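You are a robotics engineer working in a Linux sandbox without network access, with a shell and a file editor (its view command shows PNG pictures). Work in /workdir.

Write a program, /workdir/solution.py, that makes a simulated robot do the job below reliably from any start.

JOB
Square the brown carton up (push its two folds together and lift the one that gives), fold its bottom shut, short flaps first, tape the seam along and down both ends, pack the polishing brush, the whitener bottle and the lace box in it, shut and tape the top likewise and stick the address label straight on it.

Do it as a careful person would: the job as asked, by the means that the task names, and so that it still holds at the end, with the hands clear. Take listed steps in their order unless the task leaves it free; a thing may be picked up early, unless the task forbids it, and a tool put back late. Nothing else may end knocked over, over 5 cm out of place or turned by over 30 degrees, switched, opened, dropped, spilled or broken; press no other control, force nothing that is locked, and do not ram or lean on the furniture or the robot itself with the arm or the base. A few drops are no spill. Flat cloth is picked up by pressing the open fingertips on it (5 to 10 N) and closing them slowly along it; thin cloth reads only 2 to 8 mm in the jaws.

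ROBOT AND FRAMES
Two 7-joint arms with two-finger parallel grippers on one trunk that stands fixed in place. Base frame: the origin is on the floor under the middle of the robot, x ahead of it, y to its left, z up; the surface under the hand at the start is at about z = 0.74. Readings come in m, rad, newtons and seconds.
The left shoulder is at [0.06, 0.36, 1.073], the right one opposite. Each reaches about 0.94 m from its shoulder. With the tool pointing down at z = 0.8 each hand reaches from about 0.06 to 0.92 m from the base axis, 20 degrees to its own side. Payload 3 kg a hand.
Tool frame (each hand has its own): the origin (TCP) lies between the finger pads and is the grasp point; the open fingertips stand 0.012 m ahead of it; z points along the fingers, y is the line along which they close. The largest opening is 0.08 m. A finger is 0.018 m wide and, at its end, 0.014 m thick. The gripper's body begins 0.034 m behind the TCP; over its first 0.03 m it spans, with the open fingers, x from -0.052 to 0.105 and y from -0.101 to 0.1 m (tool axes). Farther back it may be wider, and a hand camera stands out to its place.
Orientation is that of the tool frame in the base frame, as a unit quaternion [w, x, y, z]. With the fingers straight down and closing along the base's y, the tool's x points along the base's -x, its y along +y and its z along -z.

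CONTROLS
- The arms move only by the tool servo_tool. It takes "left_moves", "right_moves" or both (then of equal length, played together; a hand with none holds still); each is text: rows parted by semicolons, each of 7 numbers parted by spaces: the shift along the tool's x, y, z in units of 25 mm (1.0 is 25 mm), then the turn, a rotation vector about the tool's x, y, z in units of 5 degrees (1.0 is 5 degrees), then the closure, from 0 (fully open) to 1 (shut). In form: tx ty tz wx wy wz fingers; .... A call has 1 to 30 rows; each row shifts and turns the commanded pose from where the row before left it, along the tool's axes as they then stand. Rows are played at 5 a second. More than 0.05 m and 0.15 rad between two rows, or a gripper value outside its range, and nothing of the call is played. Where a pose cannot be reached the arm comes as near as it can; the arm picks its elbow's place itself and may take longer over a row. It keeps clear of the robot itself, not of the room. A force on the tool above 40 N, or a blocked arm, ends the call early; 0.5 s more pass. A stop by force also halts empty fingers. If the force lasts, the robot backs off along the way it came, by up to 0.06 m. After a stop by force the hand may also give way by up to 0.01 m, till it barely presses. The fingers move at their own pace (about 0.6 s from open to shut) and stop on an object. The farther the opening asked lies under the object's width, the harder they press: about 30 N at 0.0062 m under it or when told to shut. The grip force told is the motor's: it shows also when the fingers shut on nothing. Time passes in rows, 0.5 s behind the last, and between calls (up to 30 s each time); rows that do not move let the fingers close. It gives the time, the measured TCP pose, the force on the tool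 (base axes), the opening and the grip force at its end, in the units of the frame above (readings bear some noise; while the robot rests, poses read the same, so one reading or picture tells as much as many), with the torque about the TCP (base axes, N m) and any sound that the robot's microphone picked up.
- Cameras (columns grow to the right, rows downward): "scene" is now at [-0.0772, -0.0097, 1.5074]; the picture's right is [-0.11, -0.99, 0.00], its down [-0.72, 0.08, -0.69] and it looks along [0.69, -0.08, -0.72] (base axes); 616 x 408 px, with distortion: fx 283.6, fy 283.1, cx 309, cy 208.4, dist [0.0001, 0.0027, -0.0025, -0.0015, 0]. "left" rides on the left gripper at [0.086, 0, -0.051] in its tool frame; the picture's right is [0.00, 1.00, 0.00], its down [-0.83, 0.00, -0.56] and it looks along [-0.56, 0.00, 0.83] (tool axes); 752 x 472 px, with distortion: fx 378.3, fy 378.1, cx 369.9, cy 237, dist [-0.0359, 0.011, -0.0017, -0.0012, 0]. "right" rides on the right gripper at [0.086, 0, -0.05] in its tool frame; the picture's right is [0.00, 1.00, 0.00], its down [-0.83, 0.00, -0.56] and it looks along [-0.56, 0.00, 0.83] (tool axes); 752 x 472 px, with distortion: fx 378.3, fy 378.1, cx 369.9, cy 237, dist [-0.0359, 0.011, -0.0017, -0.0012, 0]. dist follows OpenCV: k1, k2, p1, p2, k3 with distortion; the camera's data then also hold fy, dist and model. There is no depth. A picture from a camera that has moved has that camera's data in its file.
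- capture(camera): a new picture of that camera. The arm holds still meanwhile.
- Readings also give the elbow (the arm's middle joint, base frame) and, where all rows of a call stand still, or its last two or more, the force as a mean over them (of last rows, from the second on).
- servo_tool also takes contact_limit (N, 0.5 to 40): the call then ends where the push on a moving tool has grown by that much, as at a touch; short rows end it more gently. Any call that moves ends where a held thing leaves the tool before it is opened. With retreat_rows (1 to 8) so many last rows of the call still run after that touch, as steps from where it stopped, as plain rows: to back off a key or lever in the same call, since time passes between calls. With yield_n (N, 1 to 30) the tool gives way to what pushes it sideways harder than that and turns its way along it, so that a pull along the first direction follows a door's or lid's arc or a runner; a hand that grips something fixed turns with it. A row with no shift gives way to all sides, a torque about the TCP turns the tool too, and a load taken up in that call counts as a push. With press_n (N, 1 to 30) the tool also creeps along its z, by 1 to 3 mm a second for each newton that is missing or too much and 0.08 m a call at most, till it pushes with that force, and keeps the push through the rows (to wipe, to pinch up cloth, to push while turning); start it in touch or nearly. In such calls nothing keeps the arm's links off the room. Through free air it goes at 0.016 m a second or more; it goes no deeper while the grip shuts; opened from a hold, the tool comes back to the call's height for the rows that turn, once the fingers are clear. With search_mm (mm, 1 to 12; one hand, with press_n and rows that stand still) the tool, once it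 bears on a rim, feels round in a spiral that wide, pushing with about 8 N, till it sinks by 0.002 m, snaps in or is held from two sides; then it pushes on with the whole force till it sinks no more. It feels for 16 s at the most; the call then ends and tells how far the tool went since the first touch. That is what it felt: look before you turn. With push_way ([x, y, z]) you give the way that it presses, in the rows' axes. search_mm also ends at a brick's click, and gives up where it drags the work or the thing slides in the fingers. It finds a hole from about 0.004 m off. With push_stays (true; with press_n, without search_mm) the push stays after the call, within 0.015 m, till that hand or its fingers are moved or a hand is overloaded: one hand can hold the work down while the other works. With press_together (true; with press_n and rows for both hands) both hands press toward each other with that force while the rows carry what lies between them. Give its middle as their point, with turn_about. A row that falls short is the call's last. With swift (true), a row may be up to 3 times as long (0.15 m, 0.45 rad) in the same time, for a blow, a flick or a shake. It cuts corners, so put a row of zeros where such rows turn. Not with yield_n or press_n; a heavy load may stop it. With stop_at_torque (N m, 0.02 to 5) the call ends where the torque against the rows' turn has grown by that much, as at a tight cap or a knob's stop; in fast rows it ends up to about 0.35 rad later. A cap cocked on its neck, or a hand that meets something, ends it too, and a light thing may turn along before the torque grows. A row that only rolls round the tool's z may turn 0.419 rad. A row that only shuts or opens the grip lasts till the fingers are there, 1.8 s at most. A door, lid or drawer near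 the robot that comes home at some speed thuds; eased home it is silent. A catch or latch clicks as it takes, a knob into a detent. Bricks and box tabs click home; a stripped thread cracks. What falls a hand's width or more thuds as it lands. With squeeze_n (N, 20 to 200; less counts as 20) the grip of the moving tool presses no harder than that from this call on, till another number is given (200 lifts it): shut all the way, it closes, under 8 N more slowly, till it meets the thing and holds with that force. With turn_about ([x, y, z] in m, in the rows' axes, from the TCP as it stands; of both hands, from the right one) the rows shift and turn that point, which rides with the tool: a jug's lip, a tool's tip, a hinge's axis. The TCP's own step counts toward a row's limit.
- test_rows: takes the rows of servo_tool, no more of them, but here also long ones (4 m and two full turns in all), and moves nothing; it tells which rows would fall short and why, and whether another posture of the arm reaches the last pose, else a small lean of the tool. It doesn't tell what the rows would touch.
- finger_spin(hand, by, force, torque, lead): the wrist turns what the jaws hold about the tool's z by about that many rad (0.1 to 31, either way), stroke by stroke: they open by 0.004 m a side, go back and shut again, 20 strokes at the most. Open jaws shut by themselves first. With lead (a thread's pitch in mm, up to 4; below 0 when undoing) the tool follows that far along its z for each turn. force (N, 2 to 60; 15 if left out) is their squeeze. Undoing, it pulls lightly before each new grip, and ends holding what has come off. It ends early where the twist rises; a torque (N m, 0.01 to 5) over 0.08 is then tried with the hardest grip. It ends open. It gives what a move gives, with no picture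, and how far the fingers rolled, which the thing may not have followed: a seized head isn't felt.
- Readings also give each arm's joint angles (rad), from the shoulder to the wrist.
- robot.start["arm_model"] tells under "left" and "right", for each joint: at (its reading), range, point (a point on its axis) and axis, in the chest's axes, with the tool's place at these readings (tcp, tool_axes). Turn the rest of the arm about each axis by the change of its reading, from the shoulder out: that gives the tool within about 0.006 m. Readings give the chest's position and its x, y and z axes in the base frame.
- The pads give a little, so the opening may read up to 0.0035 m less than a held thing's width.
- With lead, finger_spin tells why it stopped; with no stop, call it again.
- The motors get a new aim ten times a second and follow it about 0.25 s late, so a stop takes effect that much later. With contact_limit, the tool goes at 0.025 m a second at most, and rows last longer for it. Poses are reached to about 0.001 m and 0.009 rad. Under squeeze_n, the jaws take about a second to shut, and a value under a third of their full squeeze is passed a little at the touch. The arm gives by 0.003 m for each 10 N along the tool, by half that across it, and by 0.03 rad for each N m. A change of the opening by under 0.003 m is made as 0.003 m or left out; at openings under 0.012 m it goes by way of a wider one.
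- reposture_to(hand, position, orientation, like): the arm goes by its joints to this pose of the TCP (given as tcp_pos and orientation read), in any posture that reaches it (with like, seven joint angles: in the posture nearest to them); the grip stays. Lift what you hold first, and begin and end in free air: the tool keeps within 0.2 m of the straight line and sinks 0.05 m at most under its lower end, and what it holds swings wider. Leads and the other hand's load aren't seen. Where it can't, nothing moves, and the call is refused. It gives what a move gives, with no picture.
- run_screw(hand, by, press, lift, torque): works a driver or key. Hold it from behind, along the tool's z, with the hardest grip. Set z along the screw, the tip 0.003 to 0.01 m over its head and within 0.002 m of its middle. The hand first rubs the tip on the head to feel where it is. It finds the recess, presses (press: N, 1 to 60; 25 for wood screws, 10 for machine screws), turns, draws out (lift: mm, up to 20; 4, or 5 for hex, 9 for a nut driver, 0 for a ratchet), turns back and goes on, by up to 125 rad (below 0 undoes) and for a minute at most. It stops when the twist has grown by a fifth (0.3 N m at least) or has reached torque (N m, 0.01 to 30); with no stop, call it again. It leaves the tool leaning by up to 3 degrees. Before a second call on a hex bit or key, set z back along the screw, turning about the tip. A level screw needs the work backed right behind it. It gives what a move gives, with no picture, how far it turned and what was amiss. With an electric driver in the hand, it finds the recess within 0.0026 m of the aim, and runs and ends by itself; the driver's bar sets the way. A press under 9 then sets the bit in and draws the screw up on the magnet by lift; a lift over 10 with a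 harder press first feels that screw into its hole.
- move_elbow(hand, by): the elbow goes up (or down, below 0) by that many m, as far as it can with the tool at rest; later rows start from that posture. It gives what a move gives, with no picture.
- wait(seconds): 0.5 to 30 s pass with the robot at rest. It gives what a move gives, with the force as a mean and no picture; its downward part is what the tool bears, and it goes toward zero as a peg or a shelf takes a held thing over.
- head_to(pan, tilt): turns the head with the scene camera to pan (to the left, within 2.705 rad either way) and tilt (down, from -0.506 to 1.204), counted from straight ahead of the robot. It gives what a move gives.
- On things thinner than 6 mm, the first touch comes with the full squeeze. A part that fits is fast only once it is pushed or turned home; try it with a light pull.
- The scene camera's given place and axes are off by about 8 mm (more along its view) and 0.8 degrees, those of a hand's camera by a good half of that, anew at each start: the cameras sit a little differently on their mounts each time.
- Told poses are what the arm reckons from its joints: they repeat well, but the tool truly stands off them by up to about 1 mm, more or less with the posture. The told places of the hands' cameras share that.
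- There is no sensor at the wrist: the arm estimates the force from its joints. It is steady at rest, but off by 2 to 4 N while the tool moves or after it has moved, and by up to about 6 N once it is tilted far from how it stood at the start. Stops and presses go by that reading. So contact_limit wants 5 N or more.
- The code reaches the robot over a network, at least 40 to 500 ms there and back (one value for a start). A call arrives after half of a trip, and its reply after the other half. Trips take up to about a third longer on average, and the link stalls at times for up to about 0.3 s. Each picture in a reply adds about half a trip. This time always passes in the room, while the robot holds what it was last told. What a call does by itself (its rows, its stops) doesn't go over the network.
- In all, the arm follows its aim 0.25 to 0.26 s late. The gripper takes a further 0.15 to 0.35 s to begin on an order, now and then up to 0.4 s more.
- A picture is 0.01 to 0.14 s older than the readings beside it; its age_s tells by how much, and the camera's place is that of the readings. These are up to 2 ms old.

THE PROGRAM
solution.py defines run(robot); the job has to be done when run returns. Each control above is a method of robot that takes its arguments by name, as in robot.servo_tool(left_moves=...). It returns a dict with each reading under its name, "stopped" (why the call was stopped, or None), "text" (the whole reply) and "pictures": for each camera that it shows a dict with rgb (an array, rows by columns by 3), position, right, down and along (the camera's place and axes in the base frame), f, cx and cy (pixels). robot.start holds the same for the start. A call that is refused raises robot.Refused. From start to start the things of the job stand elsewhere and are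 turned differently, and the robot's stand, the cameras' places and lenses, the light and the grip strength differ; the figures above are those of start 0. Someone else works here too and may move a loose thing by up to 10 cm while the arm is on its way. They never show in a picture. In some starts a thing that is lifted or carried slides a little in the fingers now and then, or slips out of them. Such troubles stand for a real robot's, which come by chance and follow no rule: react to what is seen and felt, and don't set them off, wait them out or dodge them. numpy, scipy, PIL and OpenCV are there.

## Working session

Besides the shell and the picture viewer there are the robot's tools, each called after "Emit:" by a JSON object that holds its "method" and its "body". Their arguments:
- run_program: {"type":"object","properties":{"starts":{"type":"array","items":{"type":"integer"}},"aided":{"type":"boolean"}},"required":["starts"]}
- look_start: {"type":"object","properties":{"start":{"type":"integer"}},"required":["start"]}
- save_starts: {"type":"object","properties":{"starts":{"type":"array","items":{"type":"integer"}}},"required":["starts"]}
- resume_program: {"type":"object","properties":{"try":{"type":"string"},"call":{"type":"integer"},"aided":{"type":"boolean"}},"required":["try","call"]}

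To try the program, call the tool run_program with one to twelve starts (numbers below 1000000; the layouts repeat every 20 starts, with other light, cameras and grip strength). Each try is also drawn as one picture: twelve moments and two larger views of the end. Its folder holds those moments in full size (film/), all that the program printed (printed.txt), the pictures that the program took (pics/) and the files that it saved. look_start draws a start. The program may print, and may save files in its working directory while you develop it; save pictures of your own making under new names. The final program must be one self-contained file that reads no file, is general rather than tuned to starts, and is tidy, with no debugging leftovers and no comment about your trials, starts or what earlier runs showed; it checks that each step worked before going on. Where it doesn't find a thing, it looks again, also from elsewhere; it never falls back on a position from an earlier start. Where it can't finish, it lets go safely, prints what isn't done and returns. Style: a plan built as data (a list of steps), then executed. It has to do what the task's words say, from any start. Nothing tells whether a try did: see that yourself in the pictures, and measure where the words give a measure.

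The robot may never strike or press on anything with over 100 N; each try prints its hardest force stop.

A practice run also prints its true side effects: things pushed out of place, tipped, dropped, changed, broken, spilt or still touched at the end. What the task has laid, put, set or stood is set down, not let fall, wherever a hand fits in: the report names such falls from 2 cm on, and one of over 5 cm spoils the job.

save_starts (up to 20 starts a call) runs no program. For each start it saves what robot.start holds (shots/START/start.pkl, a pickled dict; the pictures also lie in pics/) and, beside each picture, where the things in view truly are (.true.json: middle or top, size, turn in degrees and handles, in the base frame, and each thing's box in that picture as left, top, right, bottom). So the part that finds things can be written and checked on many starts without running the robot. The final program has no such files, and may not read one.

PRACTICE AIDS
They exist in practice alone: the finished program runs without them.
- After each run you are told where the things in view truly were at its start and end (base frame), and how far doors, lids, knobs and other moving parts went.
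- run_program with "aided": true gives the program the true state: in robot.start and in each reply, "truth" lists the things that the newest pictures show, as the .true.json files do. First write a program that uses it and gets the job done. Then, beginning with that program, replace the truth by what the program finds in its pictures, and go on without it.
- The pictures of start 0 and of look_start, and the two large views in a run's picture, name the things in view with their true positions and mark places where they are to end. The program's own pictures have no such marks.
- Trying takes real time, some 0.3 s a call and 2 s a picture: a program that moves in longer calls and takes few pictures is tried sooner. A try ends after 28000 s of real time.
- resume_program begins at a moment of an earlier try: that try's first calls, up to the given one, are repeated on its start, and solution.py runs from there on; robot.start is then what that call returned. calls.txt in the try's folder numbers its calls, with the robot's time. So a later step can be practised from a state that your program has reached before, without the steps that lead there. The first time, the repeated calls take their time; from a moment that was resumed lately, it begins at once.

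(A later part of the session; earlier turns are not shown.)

```bash
cd /workdir; cat parts/10_geometry.py parts/20_arm.py parts/30_planner.py parts/40_hands.py
```

```text
import heapq
import itertools
import math
from collections import namedtuple

import cv2
import numpy as np
from scipy.optimize import least_squares
from scipy.spatial.transform import Rotation

HANDS = ("left", "right")
OTHER = {"left": "right", "right": "left"}
TABLE = 0.74
TIP = 0.012
OPEN = 0.08
STIFFNESS = 2500
GENTLE, FIRM = 20, 200
X, Y, Z = np.eye(3)
CAMERA = np.array([0.086, 0, -0.05])

Pose = namedtuple("Pose", "p R gap")
Block = namedtuple("Block", "centre axes half")


class Trouble(Exception):
    """A step did not work out."""


# ---------------------------------------------------------------- geometry

def vec(*values):
    return np.array(values, float)


def unit(v):
    return np.asarray(v, float) / np.linalg.norm(v)


def sin(degrees):
    return math.sin(math.radians(degrees))


def cos(degrees):
    return math.cos(math.radians(degrees))


def heading(degrees):
    return vec(cos(degrees), sin(degrees), 0)


def bearing(v):
    return math.degrees(math.atan2(v[1], v[0]))


def wrap(degrees, period=360):
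    return (degrees + period / 2) % period - period / 2


def cross(a, b):
    return vec(a[1] * b[2] - a[2] * b[1], a[2] * b[0] - a[0] * b[2], a[0] * b[1] - a[1] * b[0])


def turn(axis, degrees):
    """The matrix of a turn about a unit axis."""
    K = np.array([[0, -axis[2], axis[1]], [axis[2], 0, -axis[0]], [-axis[1], axis[0], 0]])
    return np.eye(3) + sin(degrees) * K + (1 - cos(degrees)) * K @ K


def tool_axes(fingers, camera):
    """The tool's axes with the fingers along one direction and the camera towards another."""
    z = unit(fingers)
    x = unit(camera - z * (camera @ z))
    return np.column_stack([x, cross(z, x), z])


def leaning(towards, degrees):
    """The fingers' direction when the wrist leans from upright towards a level direction."""
    return -Z * cos(degrees) - towards * sin(degrees)


def placed(point, R, own, gap):
    """The pose that brings a point of the tool (own, in its axes) to a point of the room."""
    return Pose(point - R @ own, R, gap)


def shifted(pose, by, gap=None):
    return Pose(pose.p + by, pose.R, pose.gap if gap is None else gap)


def upright_block(xy, yaw, length, width, low, high):
    return Block(vec(xy[0], xy[1], (low + high) / 2), turn(Z, yaw), vec(length, width, high - low) / 2)


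def points_of(block):
    return block.centre + (np.array(list(itertools.product(np.linspace(-1, 1, 5), repeat=3))) * block.half) @ block.axes.T


def clearance(centres, radii, blocks):
    """The least distance from balls (... x m x 3) to any of the blocks."""
    least = np.full(centres.shape[:-2], 1.0)
    for block in blocks:
        out = np.abs((centres - block.centre) @ block.axes) - block.half
        inside = np.minimum(np.maximum(np.maximum(out[..., 0], out[..., 1]), out[..., 2]), 0)
        np.maximum(out, 0, out=out)
        least = np.minimum(least, (np.sqrt(np.einsum("...i,...i", out, out)) + inside - radii).min(-1))
    return least


def between(a, ra, b, rb):
    """The least distance between two sets of balls."""
    square = (a * a).sum(-1)[..., :, None] + (b * b).sum(-1)[..., None, :] - 2 * a @ b.swapaxes(-1, -2)
    return (np.sqrt(np.maximum(square, 0)) - ra[:, None] - rb).min((-1, -2))


# ---------------------------------------------------------------- the arms

def _hand_balls():
    fingers = [((0, s * y, z), r) for s in (-1, 1)
               for y, z, r in ((0.007, 0.004, 0.009), (0.011, -0.009, 0.010), (0.017, -0.023, 0.012))]
    body = [((0, y, -0.055), 0.022) for y in np.linspace(-0.08, 0.08, 7)]
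    body += [((0, y, -0.08), 0.028) for y in np.linspace(-0.075, 0.075, 5)]
    body += [((-0.037, 0, -0.062), 0.021), ((0.093, 0, -0.06), 0.02), ((0.06, 0, -0.075), 0.012)]
    body += [((0, y, -0.12), 0.028) for y in (-0.06, 0.06)]
    body += [((0, 0, z), 0.048) for z in (-0.125, -0.165, -0.205, -0.24)]
    centres = np.array([c for c, _ in fingers + body], float)
    spread = np.zeros_like(centres)
    spread[:len(fingers), 1] = np.sign(centres[:len(fingers), 1]) / 2
    return centres, spread, np.array([r for _, r in fingers + body])


HAND_CENTRES, HAND_SPREAD, HAND_RADII = _hand_balls()
FINGER_BALLS = 6
NO_LOAD = (np.zeros((0, 3)), np.zeros(0))
TRUNK = Block(vec(-0.14, 0, 1.0), np.eye(3), vec(0.14, 0.11, 0.6))
FLOOR = upright_block((0.8, 0), 0, 1.2, 3, 0, TABLE)


def hand_balls(p, R, gap, load=NO_LOAD):
    """Balls that cover the hand and what it carries, for arrays of poses."""
    own = np.concatenate([HAND_CENTRES, load[0]])
    spread = np.concatenate([HAND_SPREAD, 0 * load[0]])
    own = own + np.asarray(gap)[..., None, None] * spread
    return p[..., None, :] + own @ R.swapaxes(-1, -2), np.concatenate([HAND_RADII, load[1]])


class Arm:
    """Kinematics and a ball model of one arm, for many postures at once."""

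    def __init__(self, model, chest):
        self.at = np.array(model["at"])
        self.low, self.high = np.array(model["range"]).T
        self.axis = np.array([unit(a) for a in model["axis"]])
        self.point = np.array(model["point"]) + chest
        self.tcp = np.array(model["tcp"]) + chest
        self.tool = Rotation.from_matrix(np.array(model["tool_axes"]).T).as_matrix()
        self.cross = np.array([np.cross(np.eye(3), a) for a in self.axis])
        self.inward = -np.sign(self.point[0, 1])
        column = self.point[0] - np.outer([0.0, 0.1, 0.2, 0.3], Z)
        self.bases = np.vstack([column, column * (1, -1, 1)]), np.tile((0.085, 0.072, 0.072, 0.09), 2)

    def forward(self, q):
        """Joint points, joint axes, TCP and tool axes of postures (n x 7)."""
        d = (q - self.at)[..., None, None]
        turns = np.eye(3) + np.sin(d) * self.cross + (1 - np.cos(d)) * (self.cross @ self.cross)
        R, t = np.broadcast_to(np.eye(3), (len(q), 3, 3)), np.zeros((len(q), 3))
        points, axes = np.empty((2, len(q), 7, 3))
        for i in range(7):
            points[:, i], axes[:, i] = R @ self.point[i] + t, R @ self.axis[i]
            R = R @ turns[:, i]
            t = points[:, i] - R @ self.point[i]
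        return points, axes, R @ self.tcp + t, R @ self.tool

    def solve(self, q, p, R, steps, ease=0.0):
        """Postures near q that reach the poses, and their misses; ease draws them away from the joints' ends."""
        middle, half = (self.low + self.high) / 2, (self.high - self.low) / 2
        for k in range(steps + 1):
            points, axes, tcp, tool = self.forward(q)
            error = np.hstack([p - tcp, 0.3 * Rotation.from_matrix(R @ tool.swapaxes(1, 2)).as_rotvec()])
            if k == steps:
                return q, np.linalg.norm(error, axis=1)
            J = np.concatenate([np.cross(axes, tcp[:, None] - points), 0.3 * axes], 2)
            u = (q - middle) / half
            free = -ease * (k < steps - 3) * (0.1 * u + 3 * u ** 7)
            rest = error - np.einsum("nij,ni->nj", J, free)
            step = (J @ np.linalg.solve(J.swapaxes(1, 2) @ J + 2e-4 * np.eye(6), rest[..., None]))[..., 0] + free
            q = np.clip(q + step / np.maximum(1, np.abs(step).max(1, keepdims=True) / 0.6), self.low, self.high)

    def slack(self, q):
        """How far a posture is from the nearest end of a joint, a stretched elbow counting as one."""
        return np.minimum(np.minimum(q - self.low, self.high - q).min(-1), 0.6 * (q[..., 3] - 0.55))

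    def balls(self, q):
        """Balls that cover upper arm (5), forearm (5) and wrist (2)."""
        P, A, _, _ = self.forward(q.reshape(-1, 7))
        along = A[:, 4] * np.sign(np.sum(A[:, 4] * (P[:, 4] - P[:, 3]), 1))[:, None]
        out = [(P[:, 1] + k * (P[:, 2] - P[:, 1]), 0.064) for k in (0.3, 0.55, 0.8)]
        out += [(P[:, 3] + k * A[:, 3], 0.064) for k in (-0.05, 0.05)]
        out += [(P[:, 4] - k * along, 0.06) for k in (0.3, 0.23)]
        out += [(P[:, 4] - k * along + 0.075 * self.inward * A[:, 5], 0.04) for k in (0.16, 0.1, 0.05)]
        out += [(P[:, 4] + k * self.inward * A[:, 5], 0.055) for k in (0.0, 0.07)]
        centres = np.stack([c for c, _ in out], 1)
        return centres.reshape(q.shape[:-1] + (len(out), 3)), np.array([r for _, r in out])

    def room(self, q, hand, blocks):
        """The arm's clearance from the blocks, from the trunk, from both arms' bases and from its own hand."""
        centres, radii = self.balls(q)
        return np.minimum.reduce([
            clearance(centres, radii, [TRUNK, *blocks]),
            between(centres[..., 5:, :], radii[5:], *self.bases),
            between(*hand, *self.bases),
            between(*hand, centres[..., :9, :], radii[:9]) + 0.01])


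# ---------------------------------------------------------------- choosing postures

Way = namedtuple("Way", "poses side cost note", defaults=(0, 0.0, None))
Choice = namedtuple("Choice", "way postures balls merit")
THOROUGH = 60


def merit(slack, room):
    """1 and more is comfortable, below 0 is impossible."""
    slack, room = (slack - 0.04) / 0.2, room / 0.02
    return np.minimum(np.minimum(slack, room), 1) + 0.1 * np.clip(slack, 0, 3) + 0.05 * np.clip(room, 0, 3)


class Planner:
    """Picks, among several ways to do a step, the one that leaves the arms most room."""

    def __init__(self, start):
        chest = np.array(start["chest position"])
        self.arms = {h: Arm(start["arm_model"][h], chest) for h in HANDS}
        self.random = np.random.default_rng(0)

    def seeds(self, hand, targets, each):
        arm = self.arms[hand]
        n = len(targets) * each
        q = self.random.uniform([0, -0.6, -1.5, 1.2, -2.2, 0.4, arm.low[6] + 0.5],
                                [0, 0.9, 1.5, 2.6, 2.2, 2.2, arm.high[6] - 0.5], (n, 7))
        offset = np.repeat(targets, each, 0) - arm.point[0]
        q[:, 0] = arm.axis[0, 2] * np.arctan2(offset[:, 1], offset[:, 0]) - 0.7 * q[:, 2]
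        return np.clip(q, arm.low, arm.high)

    def rate(self, hand, ways, blocks, bulk=(), load=NO_LOAD, each=12):
        """Follows all ways from several postures, best first. Only fingers and load may touch the bulk."""
        arm = self.arms[hand]
        p = np.array([[pose.p for pose in way.poses] for way in ways])
        R = np.array([[pose.R for pose in way.poses] for way in ways])
        centres, radii = hand_balls(p, R, [[pose.gap for pose in way.poses] for way in ways], load)
        body = slice(FINGER_BALLS, len(HAND_RADII))
        hand_room = np.minimum(2 * clearance(centres, radii, [TRUNK, *blocks]),
                               3 * clearance(centres[..., body, :], radii[body], [FLOOR, *bulk]) + 0.012).min(1)
        index = np.flatnonzero(hand_room > 0)
        if not len(index):
            return []
        middle = p.shape[1] // 2
        q = self.seeds(hand, p[index, middle], each)
        index = np.repeat(index, each)
        q, miss = arm.solve(q, p[index, middle], R[index, middle], 14, ease=0.15)
        track = q[:, None]
        for k in (*range(middle - 1, -1, -1), *range(middle + 1, p.shape[1]), None):
            good = (miss < 0.003) & (arm.slack(q) > 0.04)
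            index, track = index[good], track[good]
            if not len(index):
                return []
            if k is not None:
                neighbour = track[:, 0 if k < middle else -1]
                q, miss = arm.solve(neighbour, p[index, k], R[index, k], 3)
                miss += np.abs(q - neighbour).max(1) > 1.0
                track = np.concatenate([q[:, None], track] if k < middle else [track, q[:, None]], 1)
        room = arm.room(track, (centres[index], radii), [FLOOR, *blocks, *bulk]).min(1)
        worth = merit(arm.slack(track).min(1), np.minimum(room, hand_room[index]))
        worth -= np.array([way.cost for way in ways])[index] * (worth > 0) * np.minimum(worth, 1)
        worth *= 1 - 0.04 * np.abs(track[:, 0, :3]).sum(1)
        links, link_radii = arm.balls(track)
        return [Choice(ways[index[i]], track[i],
                       (np.concatenate([links[i], centres[index[i]]], 1), np.concatenate([link_radii, radii])),
                       worth[i]) for i in np.argsort(-worth) if worth[i] > 0]

    @staticmethod
    def pair(lefts, rights, keep=14):
        """The best two choices, one for each hand, that belong together and keep clear of each other."""
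        best, best_merit = None, 0
        for side in {choice.way.side for choice in lefts}:
            L, R = (varied([c for c in choices if c.way.side == side], keep) for choices in (lefts, rights))
            if not L or not R:
                continue
            right_balls = np.array([c.balls[0] for c in R])
            for left in L:
                if left.merit <= best_merit:
                    break
                room = between(*left.balls, right_balls, R[0].balls[1]).min(1)
                own = np.array([c.merit for c in R])
                worth = np.minimum(np.minimum(own, left.merit), room / 0.02) + 0.01 * (own + left.merit) * (room > 0)
                if worth.max() > best_merit:
                    best, best_merit = {"left": left, "right": R[worth.argmax()]}, worth.max()
        return best_merit, best


def beside(choices, centres, radii):
    """The merit and the best of the choices, given another arm that may be at any of some places (n x m x 3)."""
    best = (0, None)
    for choice in choices:
        if choice.merit <= best[0]:
            break
        room = between(choice.balls[0][:, None], choice.balls[1], centres, radii).min()
        best = max(best, (min(choice.merit, room / 0.02), choice), key=lambda rated: rated[0])
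    return best


def varied(choices, keep):
    """The best few choices, leaving out those that repeat a way in nearly the same posture."""
    kept = []
    for choice in choices:
        if all(c.way is not choice.way or np.abs(c.postures[0] - choice.postures[0]).max() > 0.45 for c in kept):
            kept.append(choice)
            if len(kept) == keep:
                break
    return kept


# ---------------------------------------------------------------- moving

class Hands:
    """Drives both arms and keeps track of what they were told."""

    def __init__(self, robot):
        self.robot = robot
        self.planner = Planner(robot.start)
        self.now = robot.start
        self.aim = {h: self.pose(h) for h in HANDS}
        self.load = {h: NO_LOAD for h in HANDS}

    def pose(self, hand):
        w, x, y, z = self.now[hand + "_orientation"]
        return Pose(np.array(self.now[hand + "_tcp_pos"]), Rotation.from_quat([x, y, z, w]).as_matrix(),
                    self.now[hand + "_finger_gap"])

    def posture(self, hand):
        return np.array(self.now[hand + "_joint angles"])

    def force(self, hand):
        return np.array(self.now[hand + "_contact_force"])

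    def gap(self, hand):
        return self.now[hand + "_finger_gap"]

    def wait(self, seconds):
        self.now = self.robot.wait(seconds=seconds)

    def follow(self, tracks, step=0.04, swing=0.13, hold=0, **options):
        """Takes the hands through their poses together. Tells whether a touch ended it early."""
        rows = {h: [self.aim[h]] for h in tracks}
        for goals in zip(*tracks.values()):
            legs = {h: (rows[h][-1], goal, Rotation.from_matrix(rows[h][-1].R.T @ goal.R).as_rotvec())
                    for h, goal in zip(tracks, goals)}
            count = max(math.ceil(max(np.linalg.norm(b.p - a.p) / step, np.linalg.norm(w) / swing, 0.5) - 1e-6)
                        for a, b, w in legs.values())
            for h, (a, b, w) in legs.items():
                rows[h] += [Pose(a.p + (b.p - a.p) * k, a.R @ Rotation.from_rotvec(w * k).as_matrix(), b.gap)
                            for k in np.arange(1, count + 1) / count]
        for h in rows:
            rows[h] += [rows[h][-1]] * hold
        for first in range(0, len(next(iter(rows.values()))) - 1, 30):
            part = {h: rows[h][first:first + 31] for h in rows}
            self.now = self.robot.servo_tool(**{h + "_moves": self.text(part[h]) for h in part}, **options)
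            short = "out of reach" in self.now["text"]
            for h in part:
                free = short or self.now["stopped"] or "press_n" in options
                self.aim[h] = self.pose(h)._replace(gap=part[h][-1].gap) if free else part[h][-1]
            if short:
                raise Trouble(next(line for line in self.now["text"].split("\n") if "out of reach" in line))
            if self.now["stopped"]:
                if "contact_limit" in options and "changed by" in self.now["stopped"]:
                    return True
                raise Trouble(self.now["stopped"])
        return False

    @staticmethod
    def text(poses):
        rows = []
        for a, b in zip(poses, poses[1:]):
            spin = Rotation.from_matrix(a.R.T @ b.R).as_rotvec(degrees=True) / 5
            closure = min(1.0, max(0.0, 1 - b.gap / OPEN))
            rows.append(" ".join(f"{v:.5f}" for v in (*(a.R.T @ (b.p - a.p) / 0.025), *spin, closure)))
        return ";".join(rows)

    def play(self, tracks, first, last=None, **options):
        return self.follow({h: poses[first:last] for h, poses in tracks.items()}, **options)

    def move(self, hand, *poses, **options):
        return self.follow({hand: poses}, **options)

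    def shift(self, hand, by, gap=None, **options):
        return self.move(hand, shifted(self.aim[hand], by, gap), **options)

    def grip(self, gaps, hold=3, **options):
        self.follow({h: [self.aim[h]._replace(gap=gap)] for h, gap in gaps.items()}, hold=hold, **options)

    def alight(self, poses):
        """Comes down on something hard, so slowly at last that it does not knock."""
        self.follow({h: [shifted(pose, 0.02 * Z)] for h, pose in poses.items()}, step=0.02)
        self.follow({h: [shifted(pose, 0.007 * Z)] for h, pose in poses.items()}, step=0.005)
        self.follow({h: [pose] for h, pose in poses.items()}, step=0.0012, hold=1)

    def feel_down(self, hand, pose, above, below):
        """Lowers the hand until it bears on something near a pose. Gives the height of the first touch over that pose."""
        self.move(hand, shifted(pose, above * Z), step=0.01, hold=1)
        free = self.force(hand)[2]
        while self.force(hand)[2] < free + 6:
            if self.aim[hand].p[2] < pose.p[2] - below:
                raise Trouble(f"the {hand} hand felt nothing")
            self.shift(hand, -0.003 * Z, hold=1)
        return self.aim[hand].p[2] + (self.force(hand)[2] - free) / STIFFNESS - pose.p[2]

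    def balls(self, hand, q):
        """Balls that cover an arm, its hand and its load in postures q (n x 7)."""
        arm = self.planner.arms[hand]
        _, _, p, R = arm.forward(q)
        own = hand_balls(p, R, np.full(len(q), max(self.gap(hand), self.aim[hand].gap)), self.load[hand])
        links = arm.balls(q)
        return own, (np.concatenate([links[0], own[0]], 1), np.concatenate([links[1], own[1]]))

    def all_balls(self):
        sets = [self.planner.arms["left"].bases]
        for h in HANDS:
            centres, radii = self.balls(h, self.posture(h)[None])[1]
            sets.append((centres[0], radii))
        return [np.concatenate(column) for column in zip(*sets)]

    def rooms(self, hand, q, other, blocks):
        """For postures (n x 7), the clearance from the robot itself, from the other arm and from each block."""
        own, whole = self.balls(hand, q)
        return np.column_stack([self.planner.arms[hand].room(q, own, []),
                                between(*whole, *self.balls(OTHER[hand], other[None])[1]) - 0.01,
                                *(clearance(*whole, [block]) for block in (TRUNK, *blocks))])

    def route(self, hand, begin, end, other, blocks):
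        """Postures to pass through so that the arm gets from begin to end clear of everything, or None."""
        arm, random = self.planner.arms[hand], self.planner.random
        if np.abs(end - begin).max() < 0.02:
            return [end]
        ends = np.array([begin, end])
        tight = self.rooms(hand, ends, other, blocks)
        if tight[1].min() < -0.0105:
            return None

        def free(a, b, samples=22):
            line = (a[..., None, :] + (b - a)[..., None, :] * np.linspace(0, 1, samples)[:, None]).reshape(-1, 7)
            away = np.linalg.norm((line[:, None] - ends)[..., :6], axis=2)
            needed = np.minimum((tight - 0.004 + 0.015 * away[..., None]).min(1), 0.03)
            return (self.rooms(hand, line, other, blocks) > needed).reshape(-1, samples * tight.shape[1]).all(1)

        if free(begin, end)[0]:
            return [end]
        firsts, lasts = [], []
        for spread in (0.25, 0.5, 0.8):
            vias = begin + (end - begin) * random.uniform(0, 1, (100, 1)) + random.normal(0, spread, (100, 7))
            vias = vias[arm.slack(vias) > 0.12]
            vias = vias[np.argsort(np.linalg.norm(vias - begin, axis=1) + np.linalg.norm(vias - end, axis=1))]
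            vias = vias[free(vias, vias, 1)]
            opening, closing = free(begin, vias), free(vias, end)
            if (opening & closing).any():
                return [vias[opening & closing][0], end]
            firsts, lasts = firsts + list(vias[opening]), lasts + list(vias[closing])
        pairs = sorted(itertools.product(firsts, lasts), key=lambda pair: np.linalg.norm(np.diff([begin, *pair, end], axis=0), axis=1).sum())
        pairs = np.array(pairs[:150]).reshape(-1, 2, 7)
        pairs = pairs[free(pairs[:, 0], pairs[:, 1])]
        return [*pairs[0], end] if len(pairs) else None

    def swing(self, hand, end, pose=None, halvings=1):
        """Goes to a posture by the joints, in legs short enough to stay on the checked line. Tells whether it could."""
        begin = self.posture(hand)
        _, _, p, R = self.planner.arms[hand].forward(np.linspace(begin, end, 9))
        far = np.abs((end - begin) * vec(1, 1, 1, 1, 0.7, 0.7, 0.4)).max()
        if far < 0.01 and not pose:
            return True
        if far < 1 and p[:, 2].min() > p[::8, 2].min() - 0.03 and np.linalg.norm(p[4] - p[::8].mean(0)) < 0.12:
            p, R, _ = pose or (p[-1], R[-1], None)
            x, y, z, w = Rotation.from_matrix(R).as_quat()
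            try:
                self.now = self.robot.reposture_to(hand=hand, position=p.tolist(), orientation=[w, x, y, z], like=end.tolist())
            except self.robot.Refused:
                halvings -= 1
            else:
                self.aim[hand] = (self.pose(hand) if self.now["stopped"] else Pose(p, R, 0))._replace(gap=self.aim[hand].gap)
                if self.now["stopped"]:
                    raise Trouble(self.now["stopped"])
                return np.abs(self.posture(hand) - end).max() < 0.25
        return halvings >= 0 and self.swing(hand, (begin + end) / 2, None, halvings) and self.swing(hand, end, pose, halvings)

    def parkings(self, hand):
        """Postures high up on the arm's own side: the usual one, one farther out and one drawn in."""
        arm = self.planner.arms[hand]
        p = np.array([(0.42, 0.4, 1.2), (0.42, 0.6, 1.25), (0.3, 0.5, 1.35)]) * (1, -arm.inward, 1)
        return arm.solve(np.tile(vec(0, -0.2, 0, 2.0, 0, 1.2, 0), (3, 1)), p, tool_axes(-Z, -X), 12)[0]

    def parked_balls(self, hand):
        return self.balls(hand, self.parkings(hand)[:1])[1]

    def moves_to(self, choices, blocks, busy):
        """Postures that take the arms, one at a time, to where their choices begin. One without parks, unless it is busy."""
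        stations = [np.array([self.posture(h)] if h == busy else
                             [self.posture(h), *self.parkings(h), *(choices[h].postures[:1] if h in choices else ())])
                    for h in HANDS]
        goal = tuple(len(own) - 1 if h in choices or h == busy else 1 for h, own in zip(HANDS, stations))

        def effort(a, b):
            return sum(1 + np.linalg.norm(own[i] - own[j]) for own, i, j in zip(stations, a, b) if i != j)

        queue, moves = [(0, 0, (0, 0), (0, 0), 0)], {}
        while queue and goal not in moves:
            _, spent, before, state, k = heapq.heappop(queue)
            if state in moves:
                continue
            route = self.route(HANDS[k], stations[k][before[k]], stations[k][state[k]], stations[1 - k][state[1 - k]],
                               [FLOOR, *blocks]) if moves else []
            if route is not None:
                moves[state] = moves.get(before, []) + [(HANDS[k], q) for q in route]
                for k, own in enumerate(stations):
                    for after in ((*state[:k], i, *state[k + 1:]) for i in range(1, len(own))):
                        far = spent + effort(state, after)
                        heapq.heappush(queue, (far + effort(after, goal), far, state, after, k))
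        return moves.get(goal)

    def take_up(self, choices, blocks, busy=None):
        def pose_at(hand, q):
            return choices[hand].way.poses[0] if hand in choices and (q == choices[hand].postures[0]).all() else None

        for _ in range(4):
            moves = self.moves_to(choices, blocks, busy)
            if moves and all(self.swing(hand, q, pose_at(hand, q)) for hand, q in moves):
                return
        raise Trouble("the arms found no free way")

    def park(self, blocks, busy=None):
        self.take_up({}, blocks, busy)
```

```bash
cd /workdir; ls runs/063_start5/pics | head -30; cat dev/zoom.py; python3 dev/zoom.py 11 9 7 6 5 4 3 2 1
```

```text
542_left.json
542_left.png
548_left.json
548_left.png
551_left.json
551_left.png
553_left.json
553_left.png
555_left.json
555_left.png
557_left.json
557_left.png
559_left.json
559_left.png
561_left.json
561_left.png
563_left.json
563_left.png
565_left.json
565_left.png
567_left.json
567_left.png
569_left.json
569_left.png
import sys,glob
from PIL import Image
# zoom.py n[:l,t,r,b] ... pictures counted from the end of the newest run
fs=sorted(glob.glob(sorted(glob.glob('/workdir/runs/*'))[-1]+'/pics/*.png'))
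ims=[]
for a in sys.argv[1:]:
    n,_,box=a.partition(':'); im=Image.open(fs[-int(n)]).convert('RGB')
    if 'scene' not in fs[-int(n)]: im=im.rotate(180)
    if box: im=im.crop(tuple(map(int,box.split(','))))
    s=min(720/im.width,480/im.height); ims.append(im.resize((int(im.width*s),int(im.height*s)),Image.LANCZOS))
W=Image.new('RGB',(720*min(2,len(ims)),480*((len(ims)+1)//2)))
for k,im in enumerate(ims): W.paste(im,(720*(k%2),480*(k//2)))
W.save('/workdir/my/m.png')
```

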